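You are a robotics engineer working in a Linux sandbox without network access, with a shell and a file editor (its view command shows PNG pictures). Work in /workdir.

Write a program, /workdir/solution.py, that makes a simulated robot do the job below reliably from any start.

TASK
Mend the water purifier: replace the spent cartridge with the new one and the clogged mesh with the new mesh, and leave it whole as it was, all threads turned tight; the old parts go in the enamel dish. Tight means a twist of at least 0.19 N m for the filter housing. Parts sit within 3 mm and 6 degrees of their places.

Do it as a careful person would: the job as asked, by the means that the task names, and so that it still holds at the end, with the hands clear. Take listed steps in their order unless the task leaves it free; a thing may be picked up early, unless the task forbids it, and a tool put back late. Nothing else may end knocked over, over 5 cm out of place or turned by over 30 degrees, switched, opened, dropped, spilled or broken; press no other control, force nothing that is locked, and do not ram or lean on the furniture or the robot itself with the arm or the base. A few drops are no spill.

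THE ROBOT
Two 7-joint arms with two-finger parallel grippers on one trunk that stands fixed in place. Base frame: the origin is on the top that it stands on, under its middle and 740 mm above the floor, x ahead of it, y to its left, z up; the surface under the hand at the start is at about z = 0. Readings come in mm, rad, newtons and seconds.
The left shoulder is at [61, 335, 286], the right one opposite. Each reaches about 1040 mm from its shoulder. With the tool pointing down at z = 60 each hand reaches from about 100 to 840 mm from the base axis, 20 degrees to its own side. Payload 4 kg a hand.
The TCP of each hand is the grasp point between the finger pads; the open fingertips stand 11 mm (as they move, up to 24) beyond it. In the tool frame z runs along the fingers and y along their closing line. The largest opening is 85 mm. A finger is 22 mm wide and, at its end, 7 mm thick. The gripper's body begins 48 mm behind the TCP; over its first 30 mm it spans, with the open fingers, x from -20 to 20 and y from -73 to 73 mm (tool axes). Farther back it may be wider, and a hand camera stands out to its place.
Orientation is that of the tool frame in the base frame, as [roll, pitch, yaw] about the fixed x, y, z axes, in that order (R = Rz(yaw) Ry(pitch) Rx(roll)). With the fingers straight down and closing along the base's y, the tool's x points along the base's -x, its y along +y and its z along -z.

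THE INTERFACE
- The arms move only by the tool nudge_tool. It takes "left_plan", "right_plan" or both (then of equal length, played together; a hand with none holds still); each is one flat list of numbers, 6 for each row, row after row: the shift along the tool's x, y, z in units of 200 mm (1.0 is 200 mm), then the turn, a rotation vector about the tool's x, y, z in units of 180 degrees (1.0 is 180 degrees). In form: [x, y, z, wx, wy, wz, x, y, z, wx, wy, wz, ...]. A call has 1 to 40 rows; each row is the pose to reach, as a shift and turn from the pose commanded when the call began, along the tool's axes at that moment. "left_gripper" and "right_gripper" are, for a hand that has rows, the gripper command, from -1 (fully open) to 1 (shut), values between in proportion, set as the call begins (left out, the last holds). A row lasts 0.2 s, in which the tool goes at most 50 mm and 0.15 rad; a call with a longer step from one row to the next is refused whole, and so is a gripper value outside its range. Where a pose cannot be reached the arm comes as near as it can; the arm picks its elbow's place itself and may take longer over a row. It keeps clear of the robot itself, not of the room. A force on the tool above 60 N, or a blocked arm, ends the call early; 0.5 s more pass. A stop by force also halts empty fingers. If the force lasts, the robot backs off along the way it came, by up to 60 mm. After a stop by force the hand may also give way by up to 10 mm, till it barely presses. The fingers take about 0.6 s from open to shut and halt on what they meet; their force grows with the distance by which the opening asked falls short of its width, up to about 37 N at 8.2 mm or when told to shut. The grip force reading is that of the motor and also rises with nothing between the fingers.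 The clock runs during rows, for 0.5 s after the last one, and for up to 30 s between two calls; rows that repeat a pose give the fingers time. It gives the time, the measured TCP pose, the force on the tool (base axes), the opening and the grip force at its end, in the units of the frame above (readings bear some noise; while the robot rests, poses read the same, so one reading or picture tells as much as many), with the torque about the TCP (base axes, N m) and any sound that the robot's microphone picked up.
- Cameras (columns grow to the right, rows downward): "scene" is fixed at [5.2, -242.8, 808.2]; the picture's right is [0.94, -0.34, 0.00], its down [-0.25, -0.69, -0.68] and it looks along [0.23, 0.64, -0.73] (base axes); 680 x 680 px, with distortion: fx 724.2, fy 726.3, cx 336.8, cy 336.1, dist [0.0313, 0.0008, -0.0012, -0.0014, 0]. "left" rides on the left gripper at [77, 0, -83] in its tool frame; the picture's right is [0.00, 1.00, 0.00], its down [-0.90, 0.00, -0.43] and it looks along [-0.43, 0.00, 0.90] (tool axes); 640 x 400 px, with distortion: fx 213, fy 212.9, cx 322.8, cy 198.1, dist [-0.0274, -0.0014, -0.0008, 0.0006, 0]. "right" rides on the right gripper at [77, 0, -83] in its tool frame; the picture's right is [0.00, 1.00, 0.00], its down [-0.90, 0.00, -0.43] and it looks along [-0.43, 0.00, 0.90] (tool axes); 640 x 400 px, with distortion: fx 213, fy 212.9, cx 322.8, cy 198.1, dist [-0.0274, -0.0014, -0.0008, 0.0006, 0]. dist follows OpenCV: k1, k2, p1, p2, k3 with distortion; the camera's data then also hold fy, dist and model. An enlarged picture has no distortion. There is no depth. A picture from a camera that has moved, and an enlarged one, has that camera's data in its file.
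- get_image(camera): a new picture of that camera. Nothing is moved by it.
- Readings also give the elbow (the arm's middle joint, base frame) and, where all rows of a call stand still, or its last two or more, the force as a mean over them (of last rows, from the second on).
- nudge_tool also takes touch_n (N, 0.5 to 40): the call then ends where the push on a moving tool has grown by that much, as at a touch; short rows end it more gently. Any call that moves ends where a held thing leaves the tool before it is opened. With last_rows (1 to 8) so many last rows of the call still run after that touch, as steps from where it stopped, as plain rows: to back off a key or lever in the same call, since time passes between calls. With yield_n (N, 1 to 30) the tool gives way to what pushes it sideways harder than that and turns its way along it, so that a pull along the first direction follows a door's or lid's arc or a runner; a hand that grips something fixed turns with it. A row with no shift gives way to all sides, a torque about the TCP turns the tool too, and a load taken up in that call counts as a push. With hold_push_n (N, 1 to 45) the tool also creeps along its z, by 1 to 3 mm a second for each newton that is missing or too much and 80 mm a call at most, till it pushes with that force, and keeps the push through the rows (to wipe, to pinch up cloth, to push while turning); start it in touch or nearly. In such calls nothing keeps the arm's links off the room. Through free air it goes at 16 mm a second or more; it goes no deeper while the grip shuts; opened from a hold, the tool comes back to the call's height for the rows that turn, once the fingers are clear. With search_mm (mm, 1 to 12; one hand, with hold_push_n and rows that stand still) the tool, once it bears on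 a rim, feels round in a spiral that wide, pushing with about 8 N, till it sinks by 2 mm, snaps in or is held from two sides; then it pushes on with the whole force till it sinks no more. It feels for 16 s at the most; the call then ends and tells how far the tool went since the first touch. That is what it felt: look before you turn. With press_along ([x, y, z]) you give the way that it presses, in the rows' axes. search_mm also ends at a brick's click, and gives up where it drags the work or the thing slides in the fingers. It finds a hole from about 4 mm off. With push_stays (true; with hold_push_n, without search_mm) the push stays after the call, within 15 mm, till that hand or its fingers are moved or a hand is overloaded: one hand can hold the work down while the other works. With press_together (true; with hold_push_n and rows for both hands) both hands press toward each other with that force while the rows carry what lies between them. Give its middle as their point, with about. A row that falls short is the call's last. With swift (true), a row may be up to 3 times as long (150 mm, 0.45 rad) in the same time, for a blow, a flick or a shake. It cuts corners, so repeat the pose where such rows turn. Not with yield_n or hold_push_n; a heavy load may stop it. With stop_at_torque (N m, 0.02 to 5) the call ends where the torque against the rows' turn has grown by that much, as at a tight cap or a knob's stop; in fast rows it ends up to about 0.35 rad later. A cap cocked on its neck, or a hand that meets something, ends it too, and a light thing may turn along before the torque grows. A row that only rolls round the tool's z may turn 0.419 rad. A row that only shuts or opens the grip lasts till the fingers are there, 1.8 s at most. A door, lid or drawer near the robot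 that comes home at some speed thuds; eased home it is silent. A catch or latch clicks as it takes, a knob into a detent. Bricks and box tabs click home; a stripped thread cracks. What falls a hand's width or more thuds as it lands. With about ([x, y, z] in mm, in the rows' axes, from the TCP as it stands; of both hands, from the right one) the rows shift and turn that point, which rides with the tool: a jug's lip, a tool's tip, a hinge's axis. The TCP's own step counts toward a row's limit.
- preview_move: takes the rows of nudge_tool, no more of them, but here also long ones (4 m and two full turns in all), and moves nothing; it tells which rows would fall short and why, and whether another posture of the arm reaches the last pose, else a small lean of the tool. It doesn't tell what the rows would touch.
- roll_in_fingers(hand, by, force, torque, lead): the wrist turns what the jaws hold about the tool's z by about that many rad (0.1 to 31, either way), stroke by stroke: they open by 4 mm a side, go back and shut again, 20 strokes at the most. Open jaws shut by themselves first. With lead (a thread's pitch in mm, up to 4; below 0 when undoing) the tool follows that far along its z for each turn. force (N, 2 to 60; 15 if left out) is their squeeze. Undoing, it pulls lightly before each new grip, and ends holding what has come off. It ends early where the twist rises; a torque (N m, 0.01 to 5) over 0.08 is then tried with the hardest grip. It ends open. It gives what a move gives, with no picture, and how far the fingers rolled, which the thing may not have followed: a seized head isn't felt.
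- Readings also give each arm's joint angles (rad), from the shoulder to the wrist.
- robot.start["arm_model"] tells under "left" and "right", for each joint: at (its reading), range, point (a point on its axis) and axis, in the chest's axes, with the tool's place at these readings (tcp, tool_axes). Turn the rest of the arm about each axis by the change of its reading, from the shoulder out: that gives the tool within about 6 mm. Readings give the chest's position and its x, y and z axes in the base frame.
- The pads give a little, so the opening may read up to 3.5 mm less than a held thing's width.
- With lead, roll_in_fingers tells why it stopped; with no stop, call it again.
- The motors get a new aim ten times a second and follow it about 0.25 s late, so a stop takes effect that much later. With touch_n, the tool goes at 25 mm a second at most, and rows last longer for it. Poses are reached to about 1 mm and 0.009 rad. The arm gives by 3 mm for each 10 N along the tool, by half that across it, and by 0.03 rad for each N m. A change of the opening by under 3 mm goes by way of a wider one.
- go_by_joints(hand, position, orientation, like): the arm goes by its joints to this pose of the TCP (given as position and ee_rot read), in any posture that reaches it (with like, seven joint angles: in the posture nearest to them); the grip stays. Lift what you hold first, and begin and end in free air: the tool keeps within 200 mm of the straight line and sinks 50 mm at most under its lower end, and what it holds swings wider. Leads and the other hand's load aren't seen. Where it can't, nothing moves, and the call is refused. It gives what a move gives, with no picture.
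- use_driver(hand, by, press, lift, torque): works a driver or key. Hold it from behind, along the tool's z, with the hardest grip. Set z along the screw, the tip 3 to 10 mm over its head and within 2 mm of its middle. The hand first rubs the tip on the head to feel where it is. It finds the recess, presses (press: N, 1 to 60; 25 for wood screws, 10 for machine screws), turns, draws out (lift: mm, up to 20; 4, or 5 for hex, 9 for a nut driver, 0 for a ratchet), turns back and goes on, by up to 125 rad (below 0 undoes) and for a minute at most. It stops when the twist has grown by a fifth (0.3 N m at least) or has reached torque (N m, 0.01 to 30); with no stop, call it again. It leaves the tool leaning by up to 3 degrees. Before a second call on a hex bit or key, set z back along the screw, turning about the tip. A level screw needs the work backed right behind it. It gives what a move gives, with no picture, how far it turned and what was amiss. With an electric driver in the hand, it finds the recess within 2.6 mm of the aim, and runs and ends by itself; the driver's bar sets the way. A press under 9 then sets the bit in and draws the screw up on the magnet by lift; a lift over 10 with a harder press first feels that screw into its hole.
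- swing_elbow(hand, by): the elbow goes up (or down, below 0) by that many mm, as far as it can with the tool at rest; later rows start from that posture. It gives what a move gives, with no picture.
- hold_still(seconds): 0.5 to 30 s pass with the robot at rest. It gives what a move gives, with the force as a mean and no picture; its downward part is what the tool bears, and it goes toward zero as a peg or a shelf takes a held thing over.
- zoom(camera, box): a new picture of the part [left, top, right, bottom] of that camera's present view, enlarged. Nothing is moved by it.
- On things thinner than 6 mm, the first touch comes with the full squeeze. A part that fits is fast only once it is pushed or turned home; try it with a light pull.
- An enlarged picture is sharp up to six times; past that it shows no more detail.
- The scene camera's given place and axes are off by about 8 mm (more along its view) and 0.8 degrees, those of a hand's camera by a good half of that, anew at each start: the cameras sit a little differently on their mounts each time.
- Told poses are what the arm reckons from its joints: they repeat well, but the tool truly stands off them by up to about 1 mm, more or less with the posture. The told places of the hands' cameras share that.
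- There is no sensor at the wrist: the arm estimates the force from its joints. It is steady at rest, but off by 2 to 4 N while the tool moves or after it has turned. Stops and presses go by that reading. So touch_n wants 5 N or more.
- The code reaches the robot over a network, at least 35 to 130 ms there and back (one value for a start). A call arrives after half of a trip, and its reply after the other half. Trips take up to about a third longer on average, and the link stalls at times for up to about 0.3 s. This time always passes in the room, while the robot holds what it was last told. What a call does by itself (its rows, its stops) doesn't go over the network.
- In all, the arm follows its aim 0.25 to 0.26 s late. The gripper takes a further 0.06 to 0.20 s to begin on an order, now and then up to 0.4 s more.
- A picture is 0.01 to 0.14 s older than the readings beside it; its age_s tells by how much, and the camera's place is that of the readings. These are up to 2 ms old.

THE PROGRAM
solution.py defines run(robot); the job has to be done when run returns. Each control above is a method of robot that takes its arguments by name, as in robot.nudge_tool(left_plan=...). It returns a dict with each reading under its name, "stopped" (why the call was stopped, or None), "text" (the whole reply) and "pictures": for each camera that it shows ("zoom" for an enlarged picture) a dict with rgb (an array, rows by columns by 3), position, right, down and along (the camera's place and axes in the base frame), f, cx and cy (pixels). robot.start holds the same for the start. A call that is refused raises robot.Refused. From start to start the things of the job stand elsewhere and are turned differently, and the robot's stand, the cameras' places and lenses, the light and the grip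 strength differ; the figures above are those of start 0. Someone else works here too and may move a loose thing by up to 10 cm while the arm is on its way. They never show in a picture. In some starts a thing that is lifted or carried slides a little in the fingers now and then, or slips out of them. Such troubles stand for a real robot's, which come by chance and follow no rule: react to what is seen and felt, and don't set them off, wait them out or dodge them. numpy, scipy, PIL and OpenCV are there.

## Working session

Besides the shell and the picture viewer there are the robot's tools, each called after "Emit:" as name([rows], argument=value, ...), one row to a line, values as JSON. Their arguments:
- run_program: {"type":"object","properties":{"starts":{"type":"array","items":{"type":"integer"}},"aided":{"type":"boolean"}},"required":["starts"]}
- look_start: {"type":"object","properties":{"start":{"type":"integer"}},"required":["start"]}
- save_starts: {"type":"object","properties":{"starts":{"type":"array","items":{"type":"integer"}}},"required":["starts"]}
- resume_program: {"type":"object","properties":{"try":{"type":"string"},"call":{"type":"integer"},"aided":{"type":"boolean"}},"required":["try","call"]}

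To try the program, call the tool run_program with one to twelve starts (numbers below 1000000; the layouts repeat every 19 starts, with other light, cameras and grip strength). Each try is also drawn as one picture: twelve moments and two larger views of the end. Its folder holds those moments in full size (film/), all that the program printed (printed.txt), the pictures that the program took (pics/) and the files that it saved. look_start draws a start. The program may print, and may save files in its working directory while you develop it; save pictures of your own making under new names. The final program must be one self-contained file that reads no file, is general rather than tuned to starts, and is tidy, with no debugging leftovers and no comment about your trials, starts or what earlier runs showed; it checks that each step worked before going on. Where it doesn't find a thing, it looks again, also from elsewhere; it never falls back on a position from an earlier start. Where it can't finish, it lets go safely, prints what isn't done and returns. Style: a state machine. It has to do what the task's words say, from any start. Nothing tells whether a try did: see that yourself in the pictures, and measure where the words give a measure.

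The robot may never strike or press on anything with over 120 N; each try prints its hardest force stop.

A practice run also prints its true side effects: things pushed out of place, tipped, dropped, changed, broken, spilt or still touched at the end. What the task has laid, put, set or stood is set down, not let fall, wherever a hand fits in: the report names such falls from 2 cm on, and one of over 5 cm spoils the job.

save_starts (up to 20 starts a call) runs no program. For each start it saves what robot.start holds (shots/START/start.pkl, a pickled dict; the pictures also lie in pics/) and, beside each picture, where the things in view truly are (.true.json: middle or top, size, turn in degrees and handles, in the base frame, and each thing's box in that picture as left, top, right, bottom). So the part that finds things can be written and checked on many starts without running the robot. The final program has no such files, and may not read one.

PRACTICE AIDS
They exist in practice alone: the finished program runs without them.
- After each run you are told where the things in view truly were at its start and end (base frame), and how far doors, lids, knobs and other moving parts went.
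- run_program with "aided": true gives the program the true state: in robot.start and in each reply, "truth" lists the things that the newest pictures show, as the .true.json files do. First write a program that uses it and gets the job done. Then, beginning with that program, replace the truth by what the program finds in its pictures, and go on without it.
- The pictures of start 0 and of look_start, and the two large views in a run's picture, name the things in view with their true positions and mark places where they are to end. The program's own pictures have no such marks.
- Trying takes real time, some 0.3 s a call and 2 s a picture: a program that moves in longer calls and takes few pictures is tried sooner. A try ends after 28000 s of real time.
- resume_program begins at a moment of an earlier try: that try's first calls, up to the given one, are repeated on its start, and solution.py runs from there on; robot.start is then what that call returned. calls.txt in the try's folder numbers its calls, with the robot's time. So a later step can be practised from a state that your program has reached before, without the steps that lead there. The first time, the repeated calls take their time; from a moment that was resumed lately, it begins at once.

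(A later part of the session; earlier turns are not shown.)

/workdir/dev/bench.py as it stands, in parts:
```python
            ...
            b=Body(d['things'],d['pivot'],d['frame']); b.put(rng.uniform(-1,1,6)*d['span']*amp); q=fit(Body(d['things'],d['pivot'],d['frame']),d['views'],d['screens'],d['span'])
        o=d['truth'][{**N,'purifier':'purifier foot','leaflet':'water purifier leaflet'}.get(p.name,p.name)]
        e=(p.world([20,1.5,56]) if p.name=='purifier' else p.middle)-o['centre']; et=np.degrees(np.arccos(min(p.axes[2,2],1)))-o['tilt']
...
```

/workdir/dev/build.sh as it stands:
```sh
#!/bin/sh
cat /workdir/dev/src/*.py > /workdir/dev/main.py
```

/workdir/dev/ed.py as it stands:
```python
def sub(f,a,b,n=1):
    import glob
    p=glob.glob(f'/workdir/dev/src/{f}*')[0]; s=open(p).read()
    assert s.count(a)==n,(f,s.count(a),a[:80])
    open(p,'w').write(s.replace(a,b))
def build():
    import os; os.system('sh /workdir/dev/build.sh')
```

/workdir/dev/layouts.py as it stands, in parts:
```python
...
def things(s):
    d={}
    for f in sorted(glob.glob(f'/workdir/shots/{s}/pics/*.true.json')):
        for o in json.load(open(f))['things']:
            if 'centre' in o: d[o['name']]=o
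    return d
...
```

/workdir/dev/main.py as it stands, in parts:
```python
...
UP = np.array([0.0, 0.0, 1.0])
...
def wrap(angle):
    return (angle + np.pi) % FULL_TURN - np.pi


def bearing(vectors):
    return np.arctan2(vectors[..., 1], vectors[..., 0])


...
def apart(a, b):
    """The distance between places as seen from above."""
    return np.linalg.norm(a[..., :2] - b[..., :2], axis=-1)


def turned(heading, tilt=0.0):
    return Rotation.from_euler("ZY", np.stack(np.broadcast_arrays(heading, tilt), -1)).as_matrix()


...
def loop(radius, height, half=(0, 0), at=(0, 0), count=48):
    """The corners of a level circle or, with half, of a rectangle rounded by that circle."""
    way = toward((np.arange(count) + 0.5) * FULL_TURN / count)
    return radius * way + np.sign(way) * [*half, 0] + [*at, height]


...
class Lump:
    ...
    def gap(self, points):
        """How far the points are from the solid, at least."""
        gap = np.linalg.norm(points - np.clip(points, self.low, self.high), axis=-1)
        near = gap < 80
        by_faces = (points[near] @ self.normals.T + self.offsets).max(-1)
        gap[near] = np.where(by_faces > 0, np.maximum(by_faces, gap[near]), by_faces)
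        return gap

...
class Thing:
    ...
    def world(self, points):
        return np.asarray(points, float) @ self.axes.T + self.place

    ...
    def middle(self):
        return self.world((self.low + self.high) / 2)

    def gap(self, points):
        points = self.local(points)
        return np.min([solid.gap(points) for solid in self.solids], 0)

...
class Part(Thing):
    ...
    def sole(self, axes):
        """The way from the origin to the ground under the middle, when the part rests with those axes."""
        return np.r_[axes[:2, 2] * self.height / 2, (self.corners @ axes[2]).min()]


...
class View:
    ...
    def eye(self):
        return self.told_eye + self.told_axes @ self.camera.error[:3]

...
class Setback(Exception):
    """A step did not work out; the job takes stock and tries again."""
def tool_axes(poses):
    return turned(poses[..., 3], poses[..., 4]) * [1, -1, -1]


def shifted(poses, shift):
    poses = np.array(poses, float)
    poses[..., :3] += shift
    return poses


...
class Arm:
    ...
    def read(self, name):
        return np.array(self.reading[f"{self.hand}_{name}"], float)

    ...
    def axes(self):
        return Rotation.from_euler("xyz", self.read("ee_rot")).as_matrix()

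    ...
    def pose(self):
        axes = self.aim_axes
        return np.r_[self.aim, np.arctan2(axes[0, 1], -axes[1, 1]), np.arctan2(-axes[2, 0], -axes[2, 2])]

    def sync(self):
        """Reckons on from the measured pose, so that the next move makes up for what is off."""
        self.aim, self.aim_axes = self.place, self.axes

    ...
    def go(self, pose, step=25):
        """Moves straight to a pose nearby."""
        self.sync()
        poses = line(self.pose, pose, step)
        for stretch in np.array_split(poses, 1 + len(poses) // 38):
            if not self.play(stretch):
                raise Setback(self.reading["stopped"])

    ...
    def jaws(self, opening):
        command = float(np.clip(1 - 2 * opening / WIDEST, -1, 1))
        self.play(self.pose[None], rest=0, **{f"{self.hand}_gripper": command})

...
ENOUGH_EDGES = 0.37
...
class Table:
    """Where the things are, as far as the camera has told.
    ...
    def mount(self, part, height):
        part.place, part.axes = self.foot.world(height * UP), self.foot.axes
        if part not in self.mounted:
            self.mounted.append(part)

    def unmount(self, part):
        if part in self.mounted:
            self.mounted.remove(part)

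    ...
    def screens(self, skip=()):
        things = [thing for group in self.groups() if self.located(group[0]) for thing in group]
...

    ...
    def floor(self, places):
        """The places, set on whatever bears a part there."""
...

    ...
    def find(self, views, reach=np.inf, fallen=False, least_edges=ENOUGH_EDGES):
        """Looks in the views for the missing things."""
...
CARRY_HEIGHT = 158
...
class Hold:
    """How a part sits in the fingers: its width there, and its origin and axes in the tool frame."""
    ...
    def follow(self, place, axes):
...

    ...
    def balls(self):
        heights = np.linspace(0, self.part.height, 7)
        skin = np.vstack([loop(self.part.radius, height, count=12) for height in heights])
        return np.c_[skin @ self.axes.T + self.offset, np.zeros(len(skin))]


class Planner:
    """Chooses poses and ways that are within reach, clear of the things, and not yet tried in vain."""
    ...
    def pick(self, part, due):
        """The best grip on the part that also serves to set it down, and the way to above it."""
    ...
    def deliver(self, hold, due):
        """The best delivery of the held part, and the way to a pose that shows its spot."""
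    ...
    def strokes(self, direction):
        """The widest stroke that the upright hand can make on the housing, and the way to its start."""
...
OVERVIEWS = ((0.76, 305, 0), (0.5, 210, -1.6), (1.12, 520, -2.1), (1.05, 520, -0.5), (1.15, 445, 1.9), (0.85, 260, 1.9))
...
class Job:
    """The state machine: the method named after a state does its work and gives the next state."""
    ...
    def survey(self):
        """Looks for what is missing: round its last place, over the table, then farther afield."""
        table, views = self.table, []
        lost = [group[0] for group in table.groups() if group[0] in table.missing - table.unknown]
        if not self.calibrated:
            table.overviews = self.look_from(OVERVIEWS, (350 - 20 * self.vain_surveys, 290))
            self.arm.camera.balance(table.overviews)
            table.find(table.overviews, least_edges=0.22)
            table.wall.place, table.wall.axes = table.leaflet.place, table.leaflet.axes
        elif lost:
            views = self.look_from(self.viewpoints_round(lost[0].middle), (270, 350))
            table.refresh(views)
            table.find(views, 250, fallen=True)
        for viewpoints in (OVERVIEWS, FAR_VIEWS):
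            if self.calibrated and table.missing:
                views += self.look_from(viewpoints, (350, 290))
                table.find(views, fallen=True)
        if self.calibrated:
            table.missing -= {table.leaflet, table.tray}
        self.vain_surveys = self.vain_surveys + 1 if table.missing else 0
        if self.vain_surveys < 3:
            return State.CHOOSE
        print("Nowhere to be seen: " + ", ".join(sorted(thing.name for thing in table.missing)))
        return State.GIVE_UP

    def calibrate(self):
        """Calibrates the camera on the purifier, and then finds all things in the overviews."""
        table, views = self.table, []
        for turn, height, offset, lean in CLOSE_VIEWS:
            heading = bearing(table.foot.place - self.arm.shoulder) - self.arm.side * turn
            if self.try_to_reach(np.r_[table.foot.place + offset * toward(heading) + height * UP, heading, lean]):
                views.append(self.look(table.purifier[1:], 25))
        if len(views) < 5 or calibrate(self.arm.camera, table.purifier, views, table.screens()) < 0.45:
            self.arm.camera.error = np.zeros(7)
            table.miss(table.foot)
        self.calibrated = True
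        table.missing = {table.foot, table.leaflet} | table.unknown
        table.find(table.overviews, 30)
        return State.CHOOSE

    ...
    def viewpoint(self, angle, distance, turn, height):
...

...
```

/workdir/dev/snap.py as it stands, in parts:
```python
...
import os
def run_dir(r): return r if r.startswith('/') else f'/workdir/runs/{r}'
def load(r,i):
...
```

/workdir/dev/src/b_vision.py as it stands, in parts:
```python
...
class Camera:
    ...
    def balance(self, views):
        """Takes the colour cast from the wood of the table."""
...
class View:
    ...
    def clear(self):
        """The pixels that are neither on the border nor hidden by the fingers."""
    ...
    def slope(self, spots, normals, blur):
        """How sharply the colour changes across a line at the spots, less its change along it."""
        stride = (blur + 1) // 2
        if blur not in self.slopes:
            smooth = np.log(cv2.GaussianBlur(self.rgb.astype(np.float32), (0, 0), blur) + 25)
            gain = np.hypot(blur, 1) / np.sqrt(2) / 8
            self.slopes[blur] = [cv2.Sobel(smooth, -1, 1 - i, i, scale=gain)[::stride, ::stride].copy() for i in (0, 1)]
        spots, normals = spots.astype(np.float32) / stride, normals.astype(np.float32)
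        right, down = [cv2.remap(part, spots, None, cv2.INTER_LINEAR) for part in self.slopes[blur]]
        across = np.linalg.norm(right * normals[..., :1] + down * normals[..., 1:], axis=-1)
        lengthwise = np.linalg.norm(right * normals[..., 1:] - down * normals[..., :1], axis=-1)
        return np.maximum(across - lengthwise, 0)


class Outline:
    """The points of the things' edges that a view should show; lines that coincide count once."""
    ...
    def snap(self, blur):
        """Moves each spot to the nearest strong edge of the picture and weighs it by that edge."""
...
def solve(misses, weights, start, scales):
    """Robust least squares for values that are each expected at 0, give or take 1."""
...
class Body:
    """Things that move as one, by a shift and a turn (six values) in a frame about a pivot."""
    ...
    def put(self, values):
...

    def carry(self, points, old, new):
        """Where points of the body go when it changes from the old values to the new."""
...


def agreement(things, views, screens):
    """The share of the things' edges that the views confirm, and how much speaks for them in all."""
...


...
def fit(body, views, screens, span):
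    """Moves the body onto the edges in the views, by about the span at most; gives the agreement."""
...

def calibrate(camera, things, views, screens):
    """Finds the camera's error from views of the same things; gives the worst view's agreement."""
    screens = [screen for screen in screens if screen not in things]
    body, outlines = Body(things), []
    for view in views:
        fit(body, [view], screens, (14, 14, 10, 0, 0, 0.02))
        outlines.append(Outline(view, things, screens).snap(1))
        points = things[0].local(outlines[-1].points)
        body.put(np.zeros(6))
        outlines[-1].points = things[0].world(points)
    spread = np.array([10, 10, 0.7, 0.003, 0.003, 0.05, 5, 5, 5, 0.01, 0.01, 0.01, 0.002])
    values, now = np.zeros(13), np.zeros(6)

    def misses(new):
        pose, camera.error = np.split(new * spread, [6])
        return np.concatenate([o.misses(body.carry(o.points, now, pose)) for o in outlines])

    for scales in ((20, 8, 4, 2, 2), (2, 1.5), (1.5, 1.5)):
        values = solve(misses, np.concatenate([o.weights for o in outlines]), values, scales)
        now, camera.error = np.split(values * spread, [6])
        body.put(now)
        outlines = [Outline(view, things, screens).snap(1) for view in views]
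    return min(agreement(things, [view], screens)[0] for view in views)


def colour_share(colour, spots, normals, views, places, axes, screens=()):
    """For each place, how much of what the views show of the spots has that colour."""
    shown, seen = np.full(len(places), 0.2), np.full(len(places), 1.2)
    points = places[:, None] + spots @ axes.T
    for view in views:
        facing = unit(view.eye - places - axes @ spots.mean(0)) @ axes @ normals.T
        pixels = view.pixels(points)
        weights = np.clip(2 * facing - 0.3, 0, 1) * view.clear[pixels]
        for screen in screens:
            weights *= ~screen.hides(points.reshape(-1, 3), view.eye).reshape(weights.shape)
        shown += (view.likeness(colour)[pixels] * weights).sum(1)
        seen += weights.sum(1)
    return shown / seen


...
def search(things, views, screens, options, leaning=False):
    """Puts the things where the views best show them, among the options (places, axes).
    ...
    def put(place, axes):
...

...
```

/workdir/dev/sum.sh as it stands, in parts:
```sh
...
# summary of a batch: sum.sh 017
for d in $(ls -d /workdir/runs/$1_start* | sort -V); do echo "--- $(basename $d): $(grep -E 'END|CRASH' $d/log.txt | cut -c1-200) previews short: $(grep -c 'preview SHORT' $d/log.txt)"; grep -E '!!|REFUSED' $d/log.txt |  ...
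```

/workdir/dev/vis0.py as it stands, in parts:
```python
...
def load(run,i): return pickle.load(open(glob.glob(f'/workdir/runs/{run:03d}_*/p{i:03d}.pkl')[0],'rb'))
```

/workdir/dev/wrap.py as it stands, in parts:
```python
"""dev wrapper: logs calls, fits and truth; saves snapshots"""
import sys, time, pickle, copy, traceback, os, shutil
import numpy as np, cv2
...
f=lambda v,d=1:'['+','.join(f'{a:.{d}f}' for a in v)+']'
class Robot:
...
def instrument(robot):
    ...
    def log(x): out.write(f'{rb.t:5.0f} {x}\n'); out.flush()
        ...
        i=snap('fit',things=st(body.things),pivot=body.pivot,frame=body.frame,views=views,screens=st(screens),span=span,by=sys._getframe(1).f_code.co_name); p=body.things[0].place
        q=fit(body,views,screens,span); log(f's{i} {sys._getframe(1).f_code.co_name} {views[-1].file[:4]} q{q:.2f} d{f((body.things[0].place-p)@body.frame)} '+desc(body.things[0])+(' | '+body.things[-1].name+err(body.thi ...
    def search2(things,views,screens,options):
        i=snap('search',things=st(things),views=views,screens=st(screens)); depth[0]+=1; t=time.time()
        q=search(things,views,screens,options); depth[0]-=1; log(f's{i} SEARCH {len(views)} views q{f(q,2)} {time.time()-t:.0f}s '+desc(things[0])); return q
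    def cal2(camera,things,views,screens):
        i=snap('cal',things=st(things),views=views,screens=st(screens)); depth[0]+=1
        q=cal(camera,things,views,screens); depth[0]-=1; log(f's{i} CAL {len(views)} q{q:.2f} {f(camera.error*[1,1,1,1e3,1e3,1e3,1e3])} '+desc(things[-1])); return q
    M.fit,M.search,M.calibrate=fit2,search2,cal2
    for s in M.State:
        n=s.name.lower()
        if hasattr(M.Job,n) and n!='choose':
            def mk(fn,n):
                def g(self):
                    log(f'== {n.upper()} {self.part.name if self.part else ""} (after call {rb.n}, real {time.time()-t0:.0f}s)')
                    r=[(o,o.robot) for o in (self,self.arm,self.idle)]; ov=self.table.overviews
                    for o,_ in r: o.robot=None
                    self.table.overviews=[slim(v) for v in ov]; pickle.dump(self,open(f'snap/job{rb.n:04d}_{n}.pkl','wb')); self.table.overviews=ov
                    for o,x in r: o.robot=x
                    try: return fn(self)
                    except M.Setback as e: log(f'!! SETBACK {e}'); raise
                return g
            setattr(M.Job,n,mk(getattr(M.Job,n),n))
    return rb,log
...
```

```bash
cd /workdir/dev; python - <<'E'
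from ed import *
sub('e_','table.find(table.overviews, 30)','table.find(table.overviews, 45)'); build()
E
cat > t4.py <<'E'
# offline planner check on the true layouts; "t4.py fall N" tries random fallen poses
from util import *
from layouts import things
import sys,collections
def setup(s):
    class R:
        start=pickle.load(open(f'/workdir/shots/{s}/start.pkl','rb')); Refused=KeyError
        def preview_move(**k): return {}
    j=Job(R); T=things(s); t=j.table; at(j,j.viewpoint(*OVERVIEWS[0],350))
    T.setdefault('blue tray',dict(centre={1:[295,-305],9:[84,-131]}.get(s),yaw=-90 if s==1 else -121,foot_top_z=[0])); T.setdefault('enamel dish',dict(centre=[250,320],yaw=-90,foot_top_z=[0]))
    for th,n in ((t.foot,'filter housing'),(t.leaflet,'water purifier leaflet'),(t.dish,'enamel dish'),(t.tray,'blue tray'),(t.cartridge,'cartridge'),(t.mesh,'mesh')):
        th.place=np.array([*T[n]['centre'][:2],0 if th is t.foot else T[n]['foot_top_z'][0]],float); th.axes=np.eye(3) if isinstance(th,Part) else turned(np.radians(T[n]['yaw']))
    for p in t.mounted: t.mount(p,p.seat)
    t.unknown=set(); t.missing=set(); t.bare=lambda p:np.ones(len(p),bool); t.wall.place,t.wall.axes=t.leaflet.place,t.leaflet.axes
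    return j
def at(j,pose): a=j.arm; a.reading=dict(a.reading,right_position=pose[:3],right_ee_rot=Rotation.from_matrix(tool_axes(pose)).as_euler('xyz')); a.sync()
def move(j,part,due):
    t,P=j.table,j.planner; g,way=P.pick(part,due); hold=Hold(part,g.handle.width,g.pose[:3],tool_axes(g.pose)); t.unmount(part); t.held=part
    at(j,shifted(g.pose,(CARRY_HEIGHT-part.bottom)*UP)); d,way=P.deliver(hold,due); at(j,way[-1]); hold.follow(d.pose[:3],tool_axes(d.pose)); t.held=None
    if abs(d.tilt)<1.1: part.place,part.axes=d.spot,np.eye(3)
    if d.final and part in t.wanted: t.mount(part,part.seat)
    return d.final,f"{part.name.split()[-1][:4]} h{g.handle.height} l{g.pose[4]:.2f}>{d.pose[4]:.2f}"+(f" t{d.tilt:.1f}" if d.tilt else '')+('' if d.final else f" ({d.spot[0]:.0f},{d.spot[1]:.0f})")
if __name__=='__main__':
  fall=len(sys.argv)>1; tally=collections.Counter()
  for n in range(int(sys.argv[2]),int(sys.argv[3])) if fall else range(19):
    s=n%19; j=setup(s); t=j.table; t0=time.time(); out=[]; rng=np.random.default_rng(n); k=rng.integers(8) if fall else -1
    try:
        h,sw,way=j.planner.strokes(1); at(j,way[-1]); out.append(f'sweep {sw:.1f}')
        for i,(part,due) in enumerate(((t.housing,0),(t.retainer,0),(t.worn[1],1),(t.worn[0],1),*[(p,1) for p in t.wanted])):
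            if i==k:
                t.unmount(part); p0=part.place; tilt=rng.choice(part.rests[1:]+part.rests[1:2])
                while 1:
                    part.axes=turned(rng.uniform(0,6.3),tilt); part.place=t.floor(p0+rng.normal(0,70,3))-part.sole(part.axes)
                    if t.gap(part.world(np.vstack([loop(part.radius,h,count=12) for h in np.linspace(0,part.height,25)]))+UP/2,[part]).min()>0 and part.middle[0]>-60: break
                out=[f'FALL {part.name} {part.middle.round()} t{tilt:.1f} gap {t.gap(part.middle[None],[part])[0]:.0f}']; fp=part
                if not due and apart(part.middle,t.foot.place)>75: continue
            for _ in range(5):
                final,txt=move(j,part,due)
                if not fall or i>=k and part is fp: out.append(txt)
                if final or not due: break
            else: raise Setback('loop')
            if fall and i>=k and part is fp and final: break
        tally['ok']+=1
    except Setback as e: out.append('!!'+str(e)); tally['bad']+=1
    print(n,f'{time.time()-t0:.0f}s',' | '.join(out),flush=True)
  print(tally)
E
export OMP_NUM_THREADS=1 OPENBLAS_NUM_THREADS=1; (python t4.py > /tmp/o1 2>&1 &  python t4.py fall 0 38 > /tmp/o2 2>&1; wait); cat /tmp/o1 /tmp/o2 | sed 's/l0.00>0.00//g; s/l0.00>-0.00//g'
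```

```text
0 3s sweep 3.9 | hous h100  (139,-18) | reta h12  (67,180) | mesh h71 l-0.25>-0.25 | cart h82 l0.50>0.50 | cart h82  | mesh h71  | reta h12  | hous h100 
1 2s sweep 3.9 | hous h100  (89,135) | reta h12 l0.25>0.25 (269,-45) | mesh h71  | cart h82  | cart h82 l0.50>0.50 | mesh h71  | reta h12 l0.25>0.25 | hous h100 
2 2s sweep 3.9 | hous h100  (354,111) | reta h12  (66,165) | mesh h71  | cart h82 l0.25>0.25 | cart h82  | mesh h71 l0.25>0.25 | reta h12 l0.25>0.25 | hous h100 
3 3s sweep 3.9 | hous h100  (167,-14) | reta h12 l0.25>0.25 (185,310) | mesh h71 l0.25>0.25 | cart h82 l0.50>0.50 | cart h82 l0.50>0.50 | mesh h71  | reta h12  | hous h100 
4 2s sweep 3.9 | hous h100  (77,166) | reta h12  (383,-86) | mesh h71  | cart h82  | cart h82  | mesh h71 l0.25>0.25 | reta h12 l0.25>0.25 | hous h100 
5 2s sweep 3.9 | hous h100  (337,184) | reta h12  (445,-212) | mesh h71  | cart h82 l-0.25>-0.25 | cart h82 l0.50>0.50 | mesh h71  | reta h12 l0.25>0.25 | hous h100 
6 2s sweep 3.9 | hous h100  (333,45) | reta h12  (63,171) | mesh h71  | cart h82 l0.25>0.25 | cart h82 l0.25>0.25 | mesh h71  | reta h12 l0.25>0.25 | hous h100 
7 3s sweep 3.9 | hous h100  (247,-91) | reta h12  (427,-181) | mesh h71 l0.25>0.25 | cart h82 l0.50>0.50 | cart h82  | mesh h71  | reta h12 l0.25>0.25 | hous h100 
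8 2s sweep 3.9 | hous h100  (73,166) | reta h12  (361,112) | mesh h71  | cart h82 l0.25>0.25 | cart h82  | mesh h71 l0.25>0.25 | reta h12 l0.25>0.25 | hous h100 
9 2s sweep 3.9 | hous h100  (223,296) | reta h12  (385,62) | mesh h71  | cart h82 l0.25>0.25 | cart h82  | mesh h71 l0.50>0.50 | reta h12  | hous h100 
10 3s sweep 3.9 | hous h100  (345,156) | reta h12  (75,138) | mesh h71  | cart h82 l-0.25>-0.25 | cart h82 l0.75>0.75 | mesh h71  | reta h12 l0.25>0.25 | hous h100 
11 3s sweep 3.9 | hous h100  (189,207) | reta h12  (441,117) | mesh h71 l0.25>0.25 | cart h82 l0.50>0.50 | cart h82  | mesh h71  | reta h12 l0.25>0.25 | hous h100 
12 2s sweep 3.9 | hous h100  (189,202) | reta h12  (387,58) | mesh h71  | cart h82 l0.25>0.25 | cart h82 l0.25>0.25 | mesh h71 l0.75>0.75 | reta h12  | hous h100 
13 2s sweep 3.9 | hous h100  (384,81) | reta h12  (204,297) | mesh h71 l0.25>0.25 | cart h82 l0.50>0.50 | cart h82  | mesh h71 l0.50>0.50 | reta h12 l-0.25>-0.25 | hous h100 
14 2s sweep 3.9 | hous h100  (76,171) | reta h12  (382,9) | mesh h71  | cart h82 l0.25>0.25 | cart h82 l0.50>0.50 | mesh h71 l0.25>0.25 | reta h12 l0.25>0.25 | hous h100 
15 3s sweep 3.9 | hous h100  (365,-153) | reta h12  (77,189) | mesh h71  | cart h82 l-0.25>-0.25 | cart h82  | mesh h71  | reta h12 l0.25>0.25 | hous h100 
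16 2s sweep 3.9 | hous h100  (233,-81) | reta h12  (71,189) | mesh h71  | cart h82 l0.25>0.25 | cart h82 l0.25>0.25 | mesh h71  | reta h12 l-0.25>-0.25 | hous h100 
17 2s sweep 3.9 | hous h100  (64,165) | reta h12  (460,-303) | mesh h71  | cart h82 l0.25>0.25 | cart h82  | mesh h71  | reta h12  | hous h100 
18 3s sweep 3.9 | hous h100  (318,98) | reta h12  (66,134) | mesh h71 l0.25>0.25 | cart h82 l-0.50>-0.50 | cart h82 l0.50>0.50 | mesh h71 l0.75>0.75 | reta h12 l0.25>0.25 | hous h100 
Counter({'ok': 19})
0 5s FALL retainer [112. 187.  39.] t3.1 gap 12 | reta h2.7 l-1.39>0.75 t-1.0 (319,162) | reta h12 l0.25>0.25
1 5s FALL spent cartridge [105. -40.  49.] t1.6 gap 19 | cart h46 l-0.18>-0.18 t1.6
2 2s FALL retainer [ 43. 219.  16.] t2.1 gap 64 | !!no grip on the retainer is within reach
3 2s FALL retainer [201. 285.  16.] t2.1 gap 33 | !!no grip on the retainer is within reach
4 6s FALL new mesh [ 402. -144.   22.] t1.6 gap 40 | mesh h71 l0.07>0.07 t1.6 (365,76) | mesh h71 l-0.57>1.00
5 5s FALL new mesh [266.  67.  22.] t1.6 gap 55 | mesh h71 l-0.32>1.25 (229,-104) | mesh h71 l0.25>0.25
6 5s FALL spent cartridge [195. 101.  49.] t1.6 gap 19 | cart h82 l1.07>-0.50
7 7s FALL filter housing [ 228. -153.   66.] t3.1 gap 55 | hous h62 l1.14>-0.43 t1.6 (283,107) | hous h100 l-0.57>1.00
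8 3s FALL new mesh [  53. -143.   22.] t1.6 gap 93 | mesh h40 l0.82>-0.75 (361,-14) | mesh h71 
9 8s FALL spent cartridge [235. 134.  49.] t1.6 gap 19 | cart h82 l0.82>-0.75
10 3s FALL retainer [ 20. 157.  16.] t2.1 gap 107 | reta h2.7 l0.13>-1.00 t1.0 (93,210) | reta h12 l0.25>0.25
11 6s FALL retainer [401.  99.  16.] t2.1 gap 35 | reta h2.7 l0.12>0.12 t-2.1 (63,135) | reta h2.7 l-0.38>0.75 t-1.0 (189,-27) | reta h12 l0.25>0.25
12 3s FALL new cartridge [112. -78.  23.] t1.6 gap 54 | cart h46 l0.57>-1.00 (63,130) | cart h82 
13 4s FALL filter housing [358.  25.  30.] t1.6 gap 58 | hous h100 l-0.32>1.25 (204,315) | hous h100 
14 2s FALL retainer [ 110. -142.   16.] t2.1 gap 100 | !!no grip on the retainer is within reach
15 5s FALL filter housing [323.  -6.  30.] t1.6 gap 76 | hous h100 l-0.32>1.25 (329,63) | hous h100 
16 8s FALL new cartridge [ 281. -269.   19.] t1.6 gap 79 | cart h82 l0.57>0.57 t1.6 (359,-243) | cart h82 l0.82>-0.75 (503,-243) | cart h82 
17 3s FALL new mesh [ 298. -234.   26.] t1.6 gap 44 | mesh h71 l0.82>-0.75 (370,93) | mesh h71 
18 13s FALL filter housing [365.  20.  62.] t3.1 gap 64 | hous h25 l1.14>-0.43 t1.6 (354,116) | hous h100 l0.07>0.07 t1.6 (318,98) | hous h100 l-0.57>1.00
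19 4s FALL new cartridge [378. 145.  19.] t1.6 gap 46 | cart h82 l-0.32>1.25 (283,-72) | cart h82 
20 5s FALL filter housing [ 85. 144.  30.] t1.6 gap 100 | hous h100 l-0.57>1.00
21 3s FALL clogged mesh [138. 165.  22.] t1.6 gap 45 | mesh h71 l0.07>0.07 t1.6
22 3s FALL retainer [ 94. 266.   9.] t3.1 gap 24 | !!no grip on the retainer is within reach
23 2s FALL filter housing [295.   4.  30.] t1.6 gap 31 | !!no grip on the filter housing is within reach
24 2s FALL spent cartridge [281. 156.  19.] t1.6 gap 33 | cart h82 l-0.32>1.25 (67,202) | cart h82 l-0.25>-0.25
25 4s FALL new cartridge [ 209. -204.   19.] t1.6 gap 30 | cart h12 l0.57>0.57 t1.6 (315,-153) | cart h46 l0.57>-1.00 (153,225) | cart h82 
26 4s FALL retainer [ 422. -201.    9.] t3.1 gap 103 | !!no grip on the retainer is within reach
27 2s FALL filter housing [324.  17.  30.] t1.6 gap 38 | hous h100 l-0.32>1.25 (73,166) | hous h100 
28 2s FALL new mesh [ 182. -193.   22.] t1.6 gap 39 | !!no grip on the new mesh is within reach
29 5s FALL filter housing [333. 144.  30.] t1.6 gap 75 | hous h100 l-0.07>1.50 (219,-132) | hous h100 
30 5s FALL filter housing [401.  69.  30.] t1.6 gap 49 | hous h62 l-0.07>-0.07 t-1.6 (225,279) | hous h100 l-0.57>1.00
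31 3s FALL new cartridge [ 115. -110.   23.] t1.6 gap 58 | cart h46 l0.82>-0.75 (63,166) | cart h82 
32 4s FALL filter housing [407. 135.  30.] t1.6 gap 50 | hous h100 l-0.57>1.00
33 8s FALL filter housing [117. 174.  62.] t3.1 gap 79 | hous h25 l1.14>-0.43 t1.6 (76,171) | hous h100 l-0.07>1.50 (328,-189) | hous h100 
34 5s FALL filter housing [ 32. 168.  30.] t1.6 gap 93 | hous h100 l-0.32>1.25 (329,63) | hous h100 
35 6s FALL filter housing [260. 168.  62.] t3.1 gap 47 | hous h62 l1.14>-0.43 t1.6 (323,117) | hous h100 l-0.32>1.25 (251,-99) | hous h100 
36 3s FALL spent cartridge [190.  40.  49.] t1.6 gap 19 | cart h82 l0.07>0.07 t1.6
37 2s FALL retainer [136. 270.  16.] t2.1 gap 29 | !!no grip on the retainer is within reach
Counter({'ok': 30, 'bad': 8})
```

```bash
cd /workdir/dev; python - <<'E'
from ed import *
sub('d_','''        heights = np.linspace(0, self.part.height, 7)
        skin = np.vstack([loop(self.part.radius, height, count=12) for height in heights])''','''        skin = np.vstack([loop(lump.high[0], height, count=12) for lump in self.part.lumps
                          for height in [*np.arange(lump.low[2], lump.high[2], 21), lump.high[2]]])''')
build()
E
cat > t6.py <<'E'
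"""offline survey + calibration on logged pictures: t6.py glob [neg]"""
from snap import *
import resource,re
N={'new cartridge':'cartridge','new mesh':'mesh','leaflet':'water purifier leaflet','purifier':'purifier foot'}
s0=M.search; res=[]
def s2(things,*a):
    t0=time.time(); q=s0(things,*a); t=things[0]; o=truth.get(N.get(t.name,t.name)); m=t.world([20,2.5,56]) if t.name=='purifier' else t.middle
    y='' if isinstance(t,Part) or not o else f" y{(np.degrees(bearing(t.axes[:,0]))-o['yaw']+90)%180-90:.0f}"
    res.append(f"{t.name.split()[-1][:4]} {q[0]:.2f}/{q[1]:.2f} e{apart(m,np.array(o['centre'])) if o else -1:.0f}{y} {time.time()-t0:.0f}s"); return q
M.search=s2
for r in sorted(glob.glob('/workdir/runs/'+sys.argv[1])):
    d=load(r,1); truth=d['truth']; t=Table(d['table'].stand); V=d['views']; cam=V[0].camera; cam.balance(V); res.clear(); t.overviews=V
    t.find(V,least_edges=.22); t.wall.place,t.wall.axes=t.leaflet.place,t.leaflet.axes
    m=re.search(r' s(\d+) CAL',open(r+'/log.txt').read()); q=0
    if m and 'start9' not in r:
        C=load(r,int(m[1]))['views']
        for v in C: v.camera=cam
        q=calibrate(cam,t.purifier,C,t.screens()); del C
    res.append(f'CAL {q:.2f}'); t.missing={t.foot,t.leaflet}|t.unknown; t.find(V,45)
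    if len(sys.argv)>2:
        res.append('\n   NEG')
        for p in (*t.worn,t.retainer):
            b=Body([p]); i=t.mounted.index(p); t.unmount(p); t.missing={p}; t.find(V[:4],250,True); b.put(np.zeros(6)); t.mounted.insert(i,p)
    print(r[14:],cam.cast,' | '.join(res),resource.getrusage(0).ru_maxrss//1000,'MB',flush=True)
E
export OMP_NUM_THREADS=1 OPENBLAS_NUM_THREADS=1; (python t6.py '016*' neg > /tmp/o1 2>&1 &  python t6.py '017*' > /tmp/o2 2>&1; wait); cat /tmp/o1 /tmp/o2
```

```text
016_start0 [-0.03  0.06 -0.23] puri 0.58/0.76 e4 y0 12s | leaf 0.64/0.88 e4 y0 3s | CAL 0.73 | puri 0.81/0.78 e1 y-0 8s | leaf 0.88/0.87 e3 y0 0s | dish 0.76/0.71 e2 y-1 3s | tray 0.69/0.96 e3 y0 3s | cart 0.70/0.80 e1 1s | mesh 0.63/0.47 e1 1s | 
   NEG | cart 0.21/0.61 e-1 8s | mesh 0.33/0.38 e-1 7s | reta 0.32/0.26 e-1 5s 369 MB
016_start1 [-0.01  0.04 -0.14] puri 0.53/0.73 e2 y2 10s | leaf 0.68/0.94 e4 y1 2s | CAL 0.69 | puri 0.78/0.71 e2 y0 8s | leaf 0.92/0.93 e3 y0 0s | dish 0.70/0.85 e2 y0 3s | tray 0.65/0.81 e6 y-0 3s | cart 0.68/0.69 e3 1s | mesh 0.62/0.47 e3 1s | 
   NEG | cart 0.26/0.50 e-1 6s | mesh 0.25/0.29 e-1 6s | reta 0.25/0.24 e-1 6s 380 MB
016_start3 [-0.03  0.03 -0.11] puri 0.48/0.72 e5 y2 10s | leaf 0.48/0.91 e3 y1 2s | CAL 0.61 | puri 0.80/0.77 e1 y0 8s | leaf 0.75/0.91 e2 y0 0s | dish 0.77/0.77 e3 y0 3s | tray 0.64/0.89 e2 y-1 3s | cart 0.70/0.59 e1 1s | mesh 0.52/0.48 e1 1s | 
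   NEG | cart 0.28/0.56 e-1 7s | mesh 0.19/0.38 e-1 6s | reta 0.27/0.26 e-1 6s 380 MB
016_start8 [-0.08  0.11 -0.13] puri 0.40/0.55 e1 y7 10s | leaf 0.52/0.80 e3 y-0 2s | CAL 0.52 | puri 0.79/0.74 e2 y0 8s | leaf 0.88/0.82 e0 y0 0s | dish 0.84/0.76 e1 y0 3s | tray 0.59/0.90 e1 y-1 3s | cart 0.63/0.78 e2 1s | mesh 0.57/0.39 e2 1s | 
   NEG | cart 0.30/0.45 e-1 7s | mesh 0.45/0.32 e-1 7s | reta 0.44/0.24 e-1 5s 388 MB
017_start10 [-0.01  0.02 -0.37] puri 0.52/0.73 e2 y-1 12s | leaf 0.65/0.91 e1 y0 2s | CAL 0.74 | puri 0.83/0.80 e2 y-1 9s | leaf 0.88/0.92 e2 y-0 0s | dish 0.86/0.77 e2 y-0 3s | tray 0.74/0.90 e3 y0 3s | cart 0.69/0.75 e0 1s | mesh 0.58/0.25 e0 2s 369 MB
017_start11 [-0.05  0.1  -0.08] puri 0.45/0.71 e5 y3 11s | leaf 0.53/0.81 e4 y-0 2s | CAL 0.68 | puri 0.77/0.74 e2 y0 8s | leaf 0.85/0.83 e1 y0 0s | dish 0.73/0.75 e4 y0 3s | tray 0.59/0.77 e2 y-1 3s | cart 0.67/0.80 e1 1s | mesh 0.54/0.34 e2 1s 372 MB
017_start12 [-0.05  0.07 -0.14] puri 0.34/0.53 e7 y9 10s | leaf 0.41/0.82 e10 y1 2s | CAL 0.36 | puri 0.80/0.69 e2 y-0 7s | leaf 0.78/0.87 e1 y0 0s | dish 0.77/0.75 e1 y1 3s | tray 0.64/0.80 e0 y0 3s | cart 0.66/0.66 e1 1s | mesh 0.60/0.45 e1 1s 372 MB
017_start13 [-0.11  0.09  0.12] puri 0.41/0.64 e4 y9 10s | leaf 0.38/0.79 e2 y1 2s | CAL 0.00 | puri 0.41/0.65 e3 y9 8s | leaf 0.47/0.80 e5 y1 2s | dish 0.54/0.76 e5 y-0 3s | tray 0.50/0.73 e9 y0 3s | cart 0.38/0.59 e7 2s | mesh 0.37/0.29 e7 3s 372 MB
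017_start14 [-0.05  0.07 -0.08] puri 0.42/0.69 e4 y-2 9s | leaf 0.54/0.87 e4 y-0 2s | CAL 0.71 | puri 0.79/0.73 e1 y0 8s | leaf 0.87/0.88 e1 y-0 0s | dish 0.82/0.78 e1 y-0 3s | tray 0.64/0.92 e1 y1 3s | cart 0.67/0.69 e2 1s | mesh 0.53/0.44 e1 1s 377 MB
017_start18 [-0.04  0.09 -0.12] puri 0.65/0.73 e2 y-1 10s | leaf 0.60/0.88 e1 y0 2s | CAL 0.77 | puri 0.77/0.72 e1 y-1 9s | leaf 0.84/0.88 e2 y0 0s | dish 0.73/0.77 e1 y-1 3s | tray 0.69/0.89 e2 y-1 3s | cart 0.71/0.71 e2 1s | mesh 0.62/0.51 e3 1s 377 MB
017_start2 [-0.07  0.03 -0.2 ] puri 0.46/0.66 e4 y-0 10s | leaf 0.79/0.89 e3 y0 1s | CAL 0.70 | puri 0.81/0.76 e1 y1 8s | leaf 0.88/0.86 e2 y0 0s | dish 0.78/0.75 e1 y-1 3s | tray 0.68/0.92 e2 y-0 3s | cart 0.67/0.78 e1 1s | mesh 0.62/0.45 e1 1s 377 MB
017_start4 [-0.05  0.06 -0.05] puri 0.50/0.66 e3 y-1 11s | leaf 0.66/0.86 e1 y0 3s | CAL 0.00 | puri 0.49/0.66 e3 y-1 9s | leaf 0.66/0.86 e1 y0 1s | dish 0.57/0.83 e5 y0 3s | tray 0.49/0.88 e2 y0 3s | cart 0.51/0.74 e2 1s | mesh 0.41/0.26 e1 2s 377 MB
017_start5 [-0.07  0.12 -0.24] puri 0.42/0.70 e5 y4 10s | leaf 0.51/0.87 e4 y-1 2s | CAL 0.73 | puri 0.75/0.77 e2 y-0 8s | leaf 0.86/0.87 e1 y-0 0s | dish 0.78/0.74 e1 y0 3s | tray 0.60/0.88 e1 y-0 3s | cart 0.67/0.57 e1 1s | mesh 0.54/0.47 e1 1s 377 MB
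017_start6 [-0.03  0.02 -0.3 ] puri 0.43/0.70 e5 y1 10s | leaf 0.61/0.89 e2 y0 2s | CAL 0.64 | puri 0.76/0.75 e1 y-0 8s | leaf 0.88/0.89 e1 y0 0s | dish 0.84/0.80 e2 y-0 3s | tray 0.63/0.98 e2 y-1 3s | cart 0.65/0.55 e2 1s | mesh 0.55/0.42 e0 1s 381 MB
017_start7 [-0.02  0.01 -0.06] puri 0.47/0.75 e5 y-0 10s | leaf 0.68/0.90 e2 y-0 2s | CAL 0.78 | puri 0.79/0.79 e1 y-1 7s | leaf 0.86/0.90 e1 y-0 0s | dish 0.89/0.73 e1 y-0 2s | tray 0.71/0.93 e1 y1 2s | cart 0.72/0.79 e1 1s | mesh 0.64/0.42 e1 1s 381 MB
017_start9 [-0.08  0.06 -0.33] puri 0.41/0.61 e7 y-0 9s | leaf 0.48/0.88 e8 y1 2s | CAL 0.00 | puri 0.41/0.61 e7 y0 7s | leaf 0.48/0.88 e8 y1 2s | dish 0.56/0.79 e7 y-1 2s | tray 0.59/0.73 e7 y0 2s | cart 0.39/0.60 e7 1s | mesh 0.37/0.28 e4 2s 381 MB
```

```bash
cd /workdir/dev; python - <<'E'
from ed import *
sub('b_','stride = (blur + 1) // 2','stride = 1 + blur // 2')
s=open('src/b_vision.py').read(); i=s.index('def calibrate'); j=s.index('def colour_share')
s=s[:i]+'''def calibrate(camera, things, views, screens):
    """Finds the camera's error from views of the same things; gives the worst view's agreement.

    All but the first thing are round, so they give a first answer however the whole is turned.
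    """
    screens = [screen for screen in screens if screen not in things]
    body, outlines = Body(things[1:]), []
    for view in views:
        fit(body, [view], screens, (14, 14, 10, 0, 0, 0))
        outlines.append(Outline(view, body.things, screens).snap(1))
        outlines[-1].points += body.pivot - things[1].place
        body.put(np.zeros(6))
    spread = np.array([10, 10, 0.7, 0.003, 0.003, 0.05, 5, 5, 5, 0.01, 0.01, 0.01, 0.002])

    def misses(values):
        pose, camera.error = np.split(values * spread, [6])
        return np.concatenate([o.misses(body.carry(o.points, np.zeros(6), pose)) for o in outlines])

    for scales, turn in (((20, 8, 4, 2, 2), 0.25), ((3, 2, 1.5), 0.02), ((1.5, 1.5), 0.005), ((1.5, 1.5), 0.005)):
        body, start = Body(things), np.r_[np.zeros(6), camera.error] / spread
        values = solve(misses, np.concatenate([o.weights for o in outlines]), start, scales)
        pose, camera.error = np.split(values * spread, [6])
        body.put(pose * [1, 1, 0, 0, 0, 1])
        fit(Body(things), views, screens, (0.3, 0.3, 0, 0, 0, turn))
        outlines = [Outline(view, things, screens).snap(2 if turn > 0.1 else 1) for view in views]
    return min(agreement(things, [view], screens)[0] for view in views)


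'''+s[j:]
open('src/b_vision.py','w').write(s)
sub('e_','table.find(views, 250, fallen=True)','table.find(views, 250, fallen=True, least_edges=0.48)')
build()
E
sed -i "s/res.append(f'CAL {q:.2f}')/res.append(f'CAL {q:.2f} {cam.error*[1,1,1,1e3,1e3,1e3,1e3]}'); res.append('OLD '+''.join(re.findall(r'CAL 9 (q\\\\S+ \\\\S+)',open(r+'\/log.txt').read())[:1]))/" t6.py
export OMP_NUM_THREADS=1 OPENBLAS_NUM_THREADS=1; (python t6.py '01[67]_start[0-8]' > /tmp/o1 2>&1 &  python t6.py '017*t1?' > /tmp/o2 2>&1; wait); cat /tmp/o1 /tmp/o2 | awk -F'|' '{print $1,$3,$4,$5,$NF}'
```

```text
016_start0 [-0.03  0.06 -0.23] puri 0.58/0.77 e4 y-0 11s   CAL 0.74 [ 1.32 -0.64  8.31  2.72 -2.17  4.44 -0.36]   OLD q0.82 [1.3,-0.6,8.1,2.7,-2.1,4.5,-0.3]   puri 0.81/0.78 e1 y-1 8s   mesh 0.63/0.47 e1 1s 301 MB
016_start1 [-0.01  0.04 -0.14] puri 0.53/0.73 e2 y2 10s   CAL 0.65 [-3.63 -3.29 -1.45 -2.2   3.69  0.34  0.17]   OLD q0.79 [-3.5,-3.2,-1.9,-2.3,3.3,0.0,0.3]   puri 0.78/0.71 e2 y0 8s   mesh 0.62/0.47 e3 1s 301 MB
016_start3 [-0.03  0.03 -0.11] puri 0.48/0.72 e5 y2 10s   CAL 0.52 [0.44 0.93 7.89 0.05 1.98 2.79 0.1 ]   OLD    puri 0.80/0.77 e1 y0 8s   mesh 0.53/0.47 e1 1s 301 MB
016_start8 [-0.08  0.11 -0.13] puri 0.40/0.55 e1 y7 9s   CAL 0.75 [ 1.27  3.61 -4.48 -8.69  2.13 -9.57 -0.38]   OLD q0.80 [1.3,3.4,-4.2,-9.0,2.2,-9.6,-0.4]   puri 0.80/0.74 e2 y0 9s   mesh 0.59/0.39 e2 1s 306 MB
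017_start2 [-0.07  0.03 -0.2 ] puri 0.46/0.66 e4 y-0 10s   CAL 0.68 [ -1.93   1.51 -11.42  -2.96   0.81   3.95  -0.79]   OLD q0.83 [-1.9,1.3,-11.1,-3.2,0.8,3.8,-0.7]   puri 0.81/0.76 e1 y1 8s   mesh 0.62/0.45 e1 1s 306 MB
017_start4 [-0.05  0.06 -0.05] puri 0.50/0.66 e3 y-1 9s   CAL 0.00 [0. 0. 0. 0. 0. 0. 0.]   OLD    puri 0.49/0.66 e3 y-1 8s   mesh 0.41/0.25 e1 2s 306 MB
017_start5 [-0.07  0.12 -0.24] puri 0.42/0.70 e5 y4 10s   CAL 0.74 [ 3.43 -3.23  1.88 -1.87  3.69  1.61  0.  ]   OLD q0.83 [3.4,-3.2,1.8,-1.9,3.6,1.6,0.1]   puri 0.75/0.76 e2 y-0 8s   mesh 0.54/0.47 e1 1s 307 MB
017_start6 [-0.03  0.02 -0.3 ] puri 0.44/0.70 e5 y1 10s   CAL 0.59 [ 1.7   0.91  6.7   1.44  5.88 -1.7   0.59]   OLD q0.78 [1.7,0.8,6.8,1.3,5.9,-1.7,0.6]   puri 0.76/0.75 e1 y-0 8s   mesh 0.55/0.42 e0 1s 307 MB
017_start7 [-0.02  0.01 -0.06] puri 0.47/0.75 e5 y-0 10s   CAL 0.77 [ 5.   -3.75 -3.76 -1.26 -5.19  0.87 -0.2 ]   OLD    puri 0.78/0.79 e1 y-0 9s   mesh 0.64/0.42 e1 1s 307 MB
017_start10 [-0.01  0.02 -0.37] puri 0.52/0.73 e2 y-1 11s   CAL 0.74 [-1.33  1.32 -2.58 -1.05 -6.05  3.1  -0.56]   OLD q0.84 [-1.3,1.2,-2.5,-1.1,-6.1,3.1,-0.6]   puri 0.83/0.80 e2 y-1 8s   mesh 0.58/0.25 e0 1s 288 MB
017_start11 [-0.05  0.1  -0.08] puri 0.45/0.72 e5 y3 9s   CAL 0.65 [ 4.08  0.11 -5.94  8.35 -7.56  0.77 -0.44]   OLD q0.83 [4.1,-0.0,-5.8,8.3,-7.6,0.8,-0.4]   puri 0.77/0.74 e2 y0 8s   mesh 0.54/0.35 e2 1s 290 MB
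017_start12 [-0.05  0.07 -0.14] puri 0.34/0.53 e7 y9 10s   CAL 0.60 [ 6.24  4.57  3.17 -0.64  1.17  4.55  0.3 ]   OLD q0.83 [6.2,4.6,3.2,-0.6,1.1,4.6,0.3]   puri 0.80/0.71 e2 y-0 8s   mesh 0.60/0.45 e1 1s 290 MB
017_start13 [-0.11  0.09  0.12] puri 0.41/0.64 e4 y9 9s   CAL 0.00 [0. 0. 0. 0. 0. 0. 0.]   OLD    puri 0.41/0.65 e3 y9 8s   mesh 0.37/0.29 e7 3s 290 MB
017_start14 [-0.05  0.07 -0.08] puri 0.42/0.69 e4 y-2 9s   CAL 0.71 [-2.62  2.33  2.44  0.85 -4.63 -4.13 -0.42]   OLD q0.84 [-2.6,2.2,2.6,0.8,-4.7,-4.0,-0.3]   puri 0.79/0.73 e1 y0 7s   mesh 0.53/0.44 e1 1s 293 MB
017_start18 [-0.04  0.09 -0.12] puri 0.65/0.73 e2 y-1 9s   CAL 0.77 [ 0.14 -3.54  1.34 -2.61 -2.38  6.16 -0.37]   OLD    puri 0.76/0.72 e1 y-1 8s   mesh 0.62/0.52 e3 1s 298 MB
```

```bash
cd /workdir/dev; python - <<'E'
from ed import *
sub('b_','''    return min(agreement(things, [view], screens)[0] for view in views)
''','''    body, qualities = Body(things), []
    for view in views:
        qualities.append(fit(body, [view], screens, (1, 1, 1, 0, 0, 0)))
        body.put(np.zeros(6))
    return min(qualities)
''')
sub('e_','table.screens()) < 0.45:','table.screens()) < ENOUGH_EDGES:')
build()
s=open('wrap.py').read()
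s=s.replace("def search2(things,views,screens,options):","def search2(things,views,screens,*options):").replace("q=search(things,views,screens,options)","q=search(things,views,screens,*options)").replace("SEARCH {len(views)} views","SEARCH {len(views)} views to {views[-1].file[:4]}")
s=s.replace("real {time.time()-t0:.0f}s)')","real {time.time()-t0:.0f}s cpu {time.process_time():.0f}s {resource.getrusage(0).ru_maxrss//1000}MB)')").replace("import sys, time,","import resource, sys, time,")
s=s.replace("    M.fit,M.search,M.calibrate=fit2,search2,cal2\n","""    M.fit,M.search,M.calibrate=fit2,search2,cal2
    pick,deliver=M.Planner.pick,M.Planner.deliver
    def pick2(self,*a,**k):
        g,w=pick(self,*a,**k); log(f'PLAN grip h{g.handle.height} lean{g.lean} cost{g.cost:.1f} {f(g.pose,2)}'); return g,w
    def deliver2(self,*a,**k):
        d,w=deliver(self,*a,**k); log(f'PLAN deliver final{d.final} tilt{d.tilt:.2f} cost{d.cost:.1f} {f(d.pose,2)}'); return d,w
    M.Planner.pick,M.Planner.deliver=pick2,deliver2
""")
s+='''
def dropper(which,height=110):
    """lets go of the parts at the given (name, nth regular lift) during the lift"""
    def hook(job,rb,log):
        lift=M.Job.lift; todo=set(which)
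        def lift2(self):
            t=self.table; key=self.part.name+('' if self.part not in (t.housing,t.retainer) else ' on' if self.due else ' off')
            if key in todo:
                todo.discard(key); a=self.arm; a.sync(); a.go(M.shifted(a.pose,height*M.UP),step=12); log(f'!! DROP {key}'); a.jaws(85); a.jaws(0)
                raise M.Setback('the held thing left the tool')
            lift(self)
        M.Job.lift=lift2
    return hook
LIFTS=['filter housing off','retainer off','clogged mesh','spent cartridge','new cartridge','new mesh','retainer on','filter housing on']
'''
open('wrap.py','w').write(s)
E
grep -B12 -A3 'left the tool' ../runs/017_start10/log.txt | cut -c1-220 | head -24; grep -B3 -A3 'left the tool' ../runs/016_start8/log.txt | cut -c1-420 | head -8
```

```text
  406   #284 nudge {plan:5} [345.1,154.1,180.1] h0.983 l0.003 F[2.0,0.5,0.3] Tz-0.08 w77.5 q3 -0.10 
  406 s93 refresh v069 q0.72 d[1.2,-0.3,0.0] enamel dish [283.7,336.3,-2.1] yaw86.5 err[2.7,0.3,-2.6] tilt0 yaw-93
  406 s94 refresh v069 q0.63 d[-3.5,2.1,0.0] blue tray [233.1,-98.6,-2.1] yaw93.2 err[-1.9,1.4,-2.6] tilt0 yaw-87
  406 s95 refresh v069 q0.86 d[0.2,0.6,0.0] filter housing [345.2,154.9,0.3] ax[0.000,0.000,1.000] err[1.2,-0.1,0.3] tilt0
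  406 s96 refresh v069 q0.53 d[-1.0,0.6,-0.0] clogged mesh [280.2,296.9,3.4] ax[0.000,0.000,1.000] err[1.2,-0.1,-0.6] tilt0
  406 s97 measure v070 q0.85 d[0.2,-0.4,-0.1] filter housing [345.4,154.5,0.2] ax[0.000,0.000,1.000] err[1.4,-0.5,0.2] tilt0
  408   #287 nudge {plan:3} [344.7,154.1,180.2] h0.983 l0.003 F[2.0,0.5,0.3] Tz-0.09 w77.5 q3 -0.10 
  409   #288 nudge {plan:4} [346.4,154.6,154.0] h0.974 l-0.002 F[0.9,0.8,0.1] Tz-0.04 w77.5 q3 -0.11 
  413   #289 nudge {plan:14,touch_n:7} [345.4,154.7,101.8] h0.982 l-0.002 F[-0.2,-1.0,-0.6] Tz0.02 w77.5 q3 -0.10 
  414   #290 nudge {plan:3} [345.1,154.0,100.8] h0.982 l-0.004 F[0.1,-1.7,-0.6] Tz-0.04 w77.5 q3 -0.10 
  415   #291 nudge {plan:3} [345.6,154.8,99.9] h0.982 l0.005 F[-0.6,-1.3,0.0] Tz-0.04 w77.5 q3 -0.10 
  417   #292 nudge {plan:1,gripper:1.0} [345.6,154.8,100.1] h0.982 l0.005 F[-0.5,-1.4,0.3] Tz-0.05 w60.0 q3 -0.10 
  419   #293 nudge {plan:16} [346.0,155.4,208.2] h0.982 l0.000 F[-0.6,0.4,-0.2] Tz-0.12 w0.0 q3 -0.12 {'stopped': 'stopped in row 11 (right hand): the held thing left the tool; the commanded pose is now the measured one'
  419 !! SETBACK stopped in row 11 (right hand): the held thing left the tool; the commanded pose is now the measured one
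  419 == RECOVER filter housing (after call 293, real 603s)
  421   #294 hold_ {seconds:1} [345.8,155.2,207.5] h0.983 l0.003 F[0.5,-0.6,-1.8] Tz-0.06 w0.0 q3 -0.12 
  422   #295 nudge {plan:1,gripper:-0.34} [345.6,155.3,207.5] h0.983 l0.002 F[0.4,-0.6,-1.6] Tz-0.04 w56.9 q3 -0.12 
  350   #246 nudge {plan:3} [274.3,-168.0,85.0] h0.590 l0.005 F[0.5,0.3,0.6] Tz0.03 w55.4 q3 0.35 
  351   #247 nudge {plan:3} [275.1,-167.3,84.9] h0.590 l-0.004 F[-0.1,0.4,0.5] Tz0.04 w55.4 q3 0.35 
  353   #248 nudge {plan:1,gripper:1.0} [275.3,-167.4,85.0] h0.590 l-0.004 F[0.1,0.4,0.6] Tz0.07 w37.4 q3 0.35 
  356   #249 nudge {plan:15} [274.1,-168.0,196.3] h0.590 l-0.009 F[-1.3,-0.6,1.2] Tz0.01 w0.0 q3 0.42 {'stopped': 'stopped in row 11 (right hand): the held thing left the tool; the commanded pose is now the measured one'}
  356 !! SETBACK stopped in row 11 (right hand): the held thing left the tool; the commanded pose is now the measured one
  356 == RECOVER new cartridge (after call 249, real 592s)
  358   #250 hold_ {seconds:1} [273.9,-168.3,195.9] h0.588 l-0.007 F[-0.9,-0.4,1.0] Tz0.0 w0.0 q3 0.42 
  359   #251 nudge {plan:1,gripper:-0.34} [273.7,-168.0,195.9] h0.588 l-0.007 F[-1.1,-0.8,0.9] Tz-0.04 w57.6 q3 0.42 
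```

```bash
cd /workdir; cat > solution.py <<'E'
import sys, os
sys.path.insert(0, '/workdir/dev')
import wrap
def run(robot):
    n = int(os.getcwd().split('start')[1])
    wrap.M.MOST_SETBACKS = 10
    wrap.run(robot, hook=wrap.dropper([wrap.LIFTS[(n + k) % 8] for k in (0, 3, 6)], 85))
E
```

```text
(no output)
```

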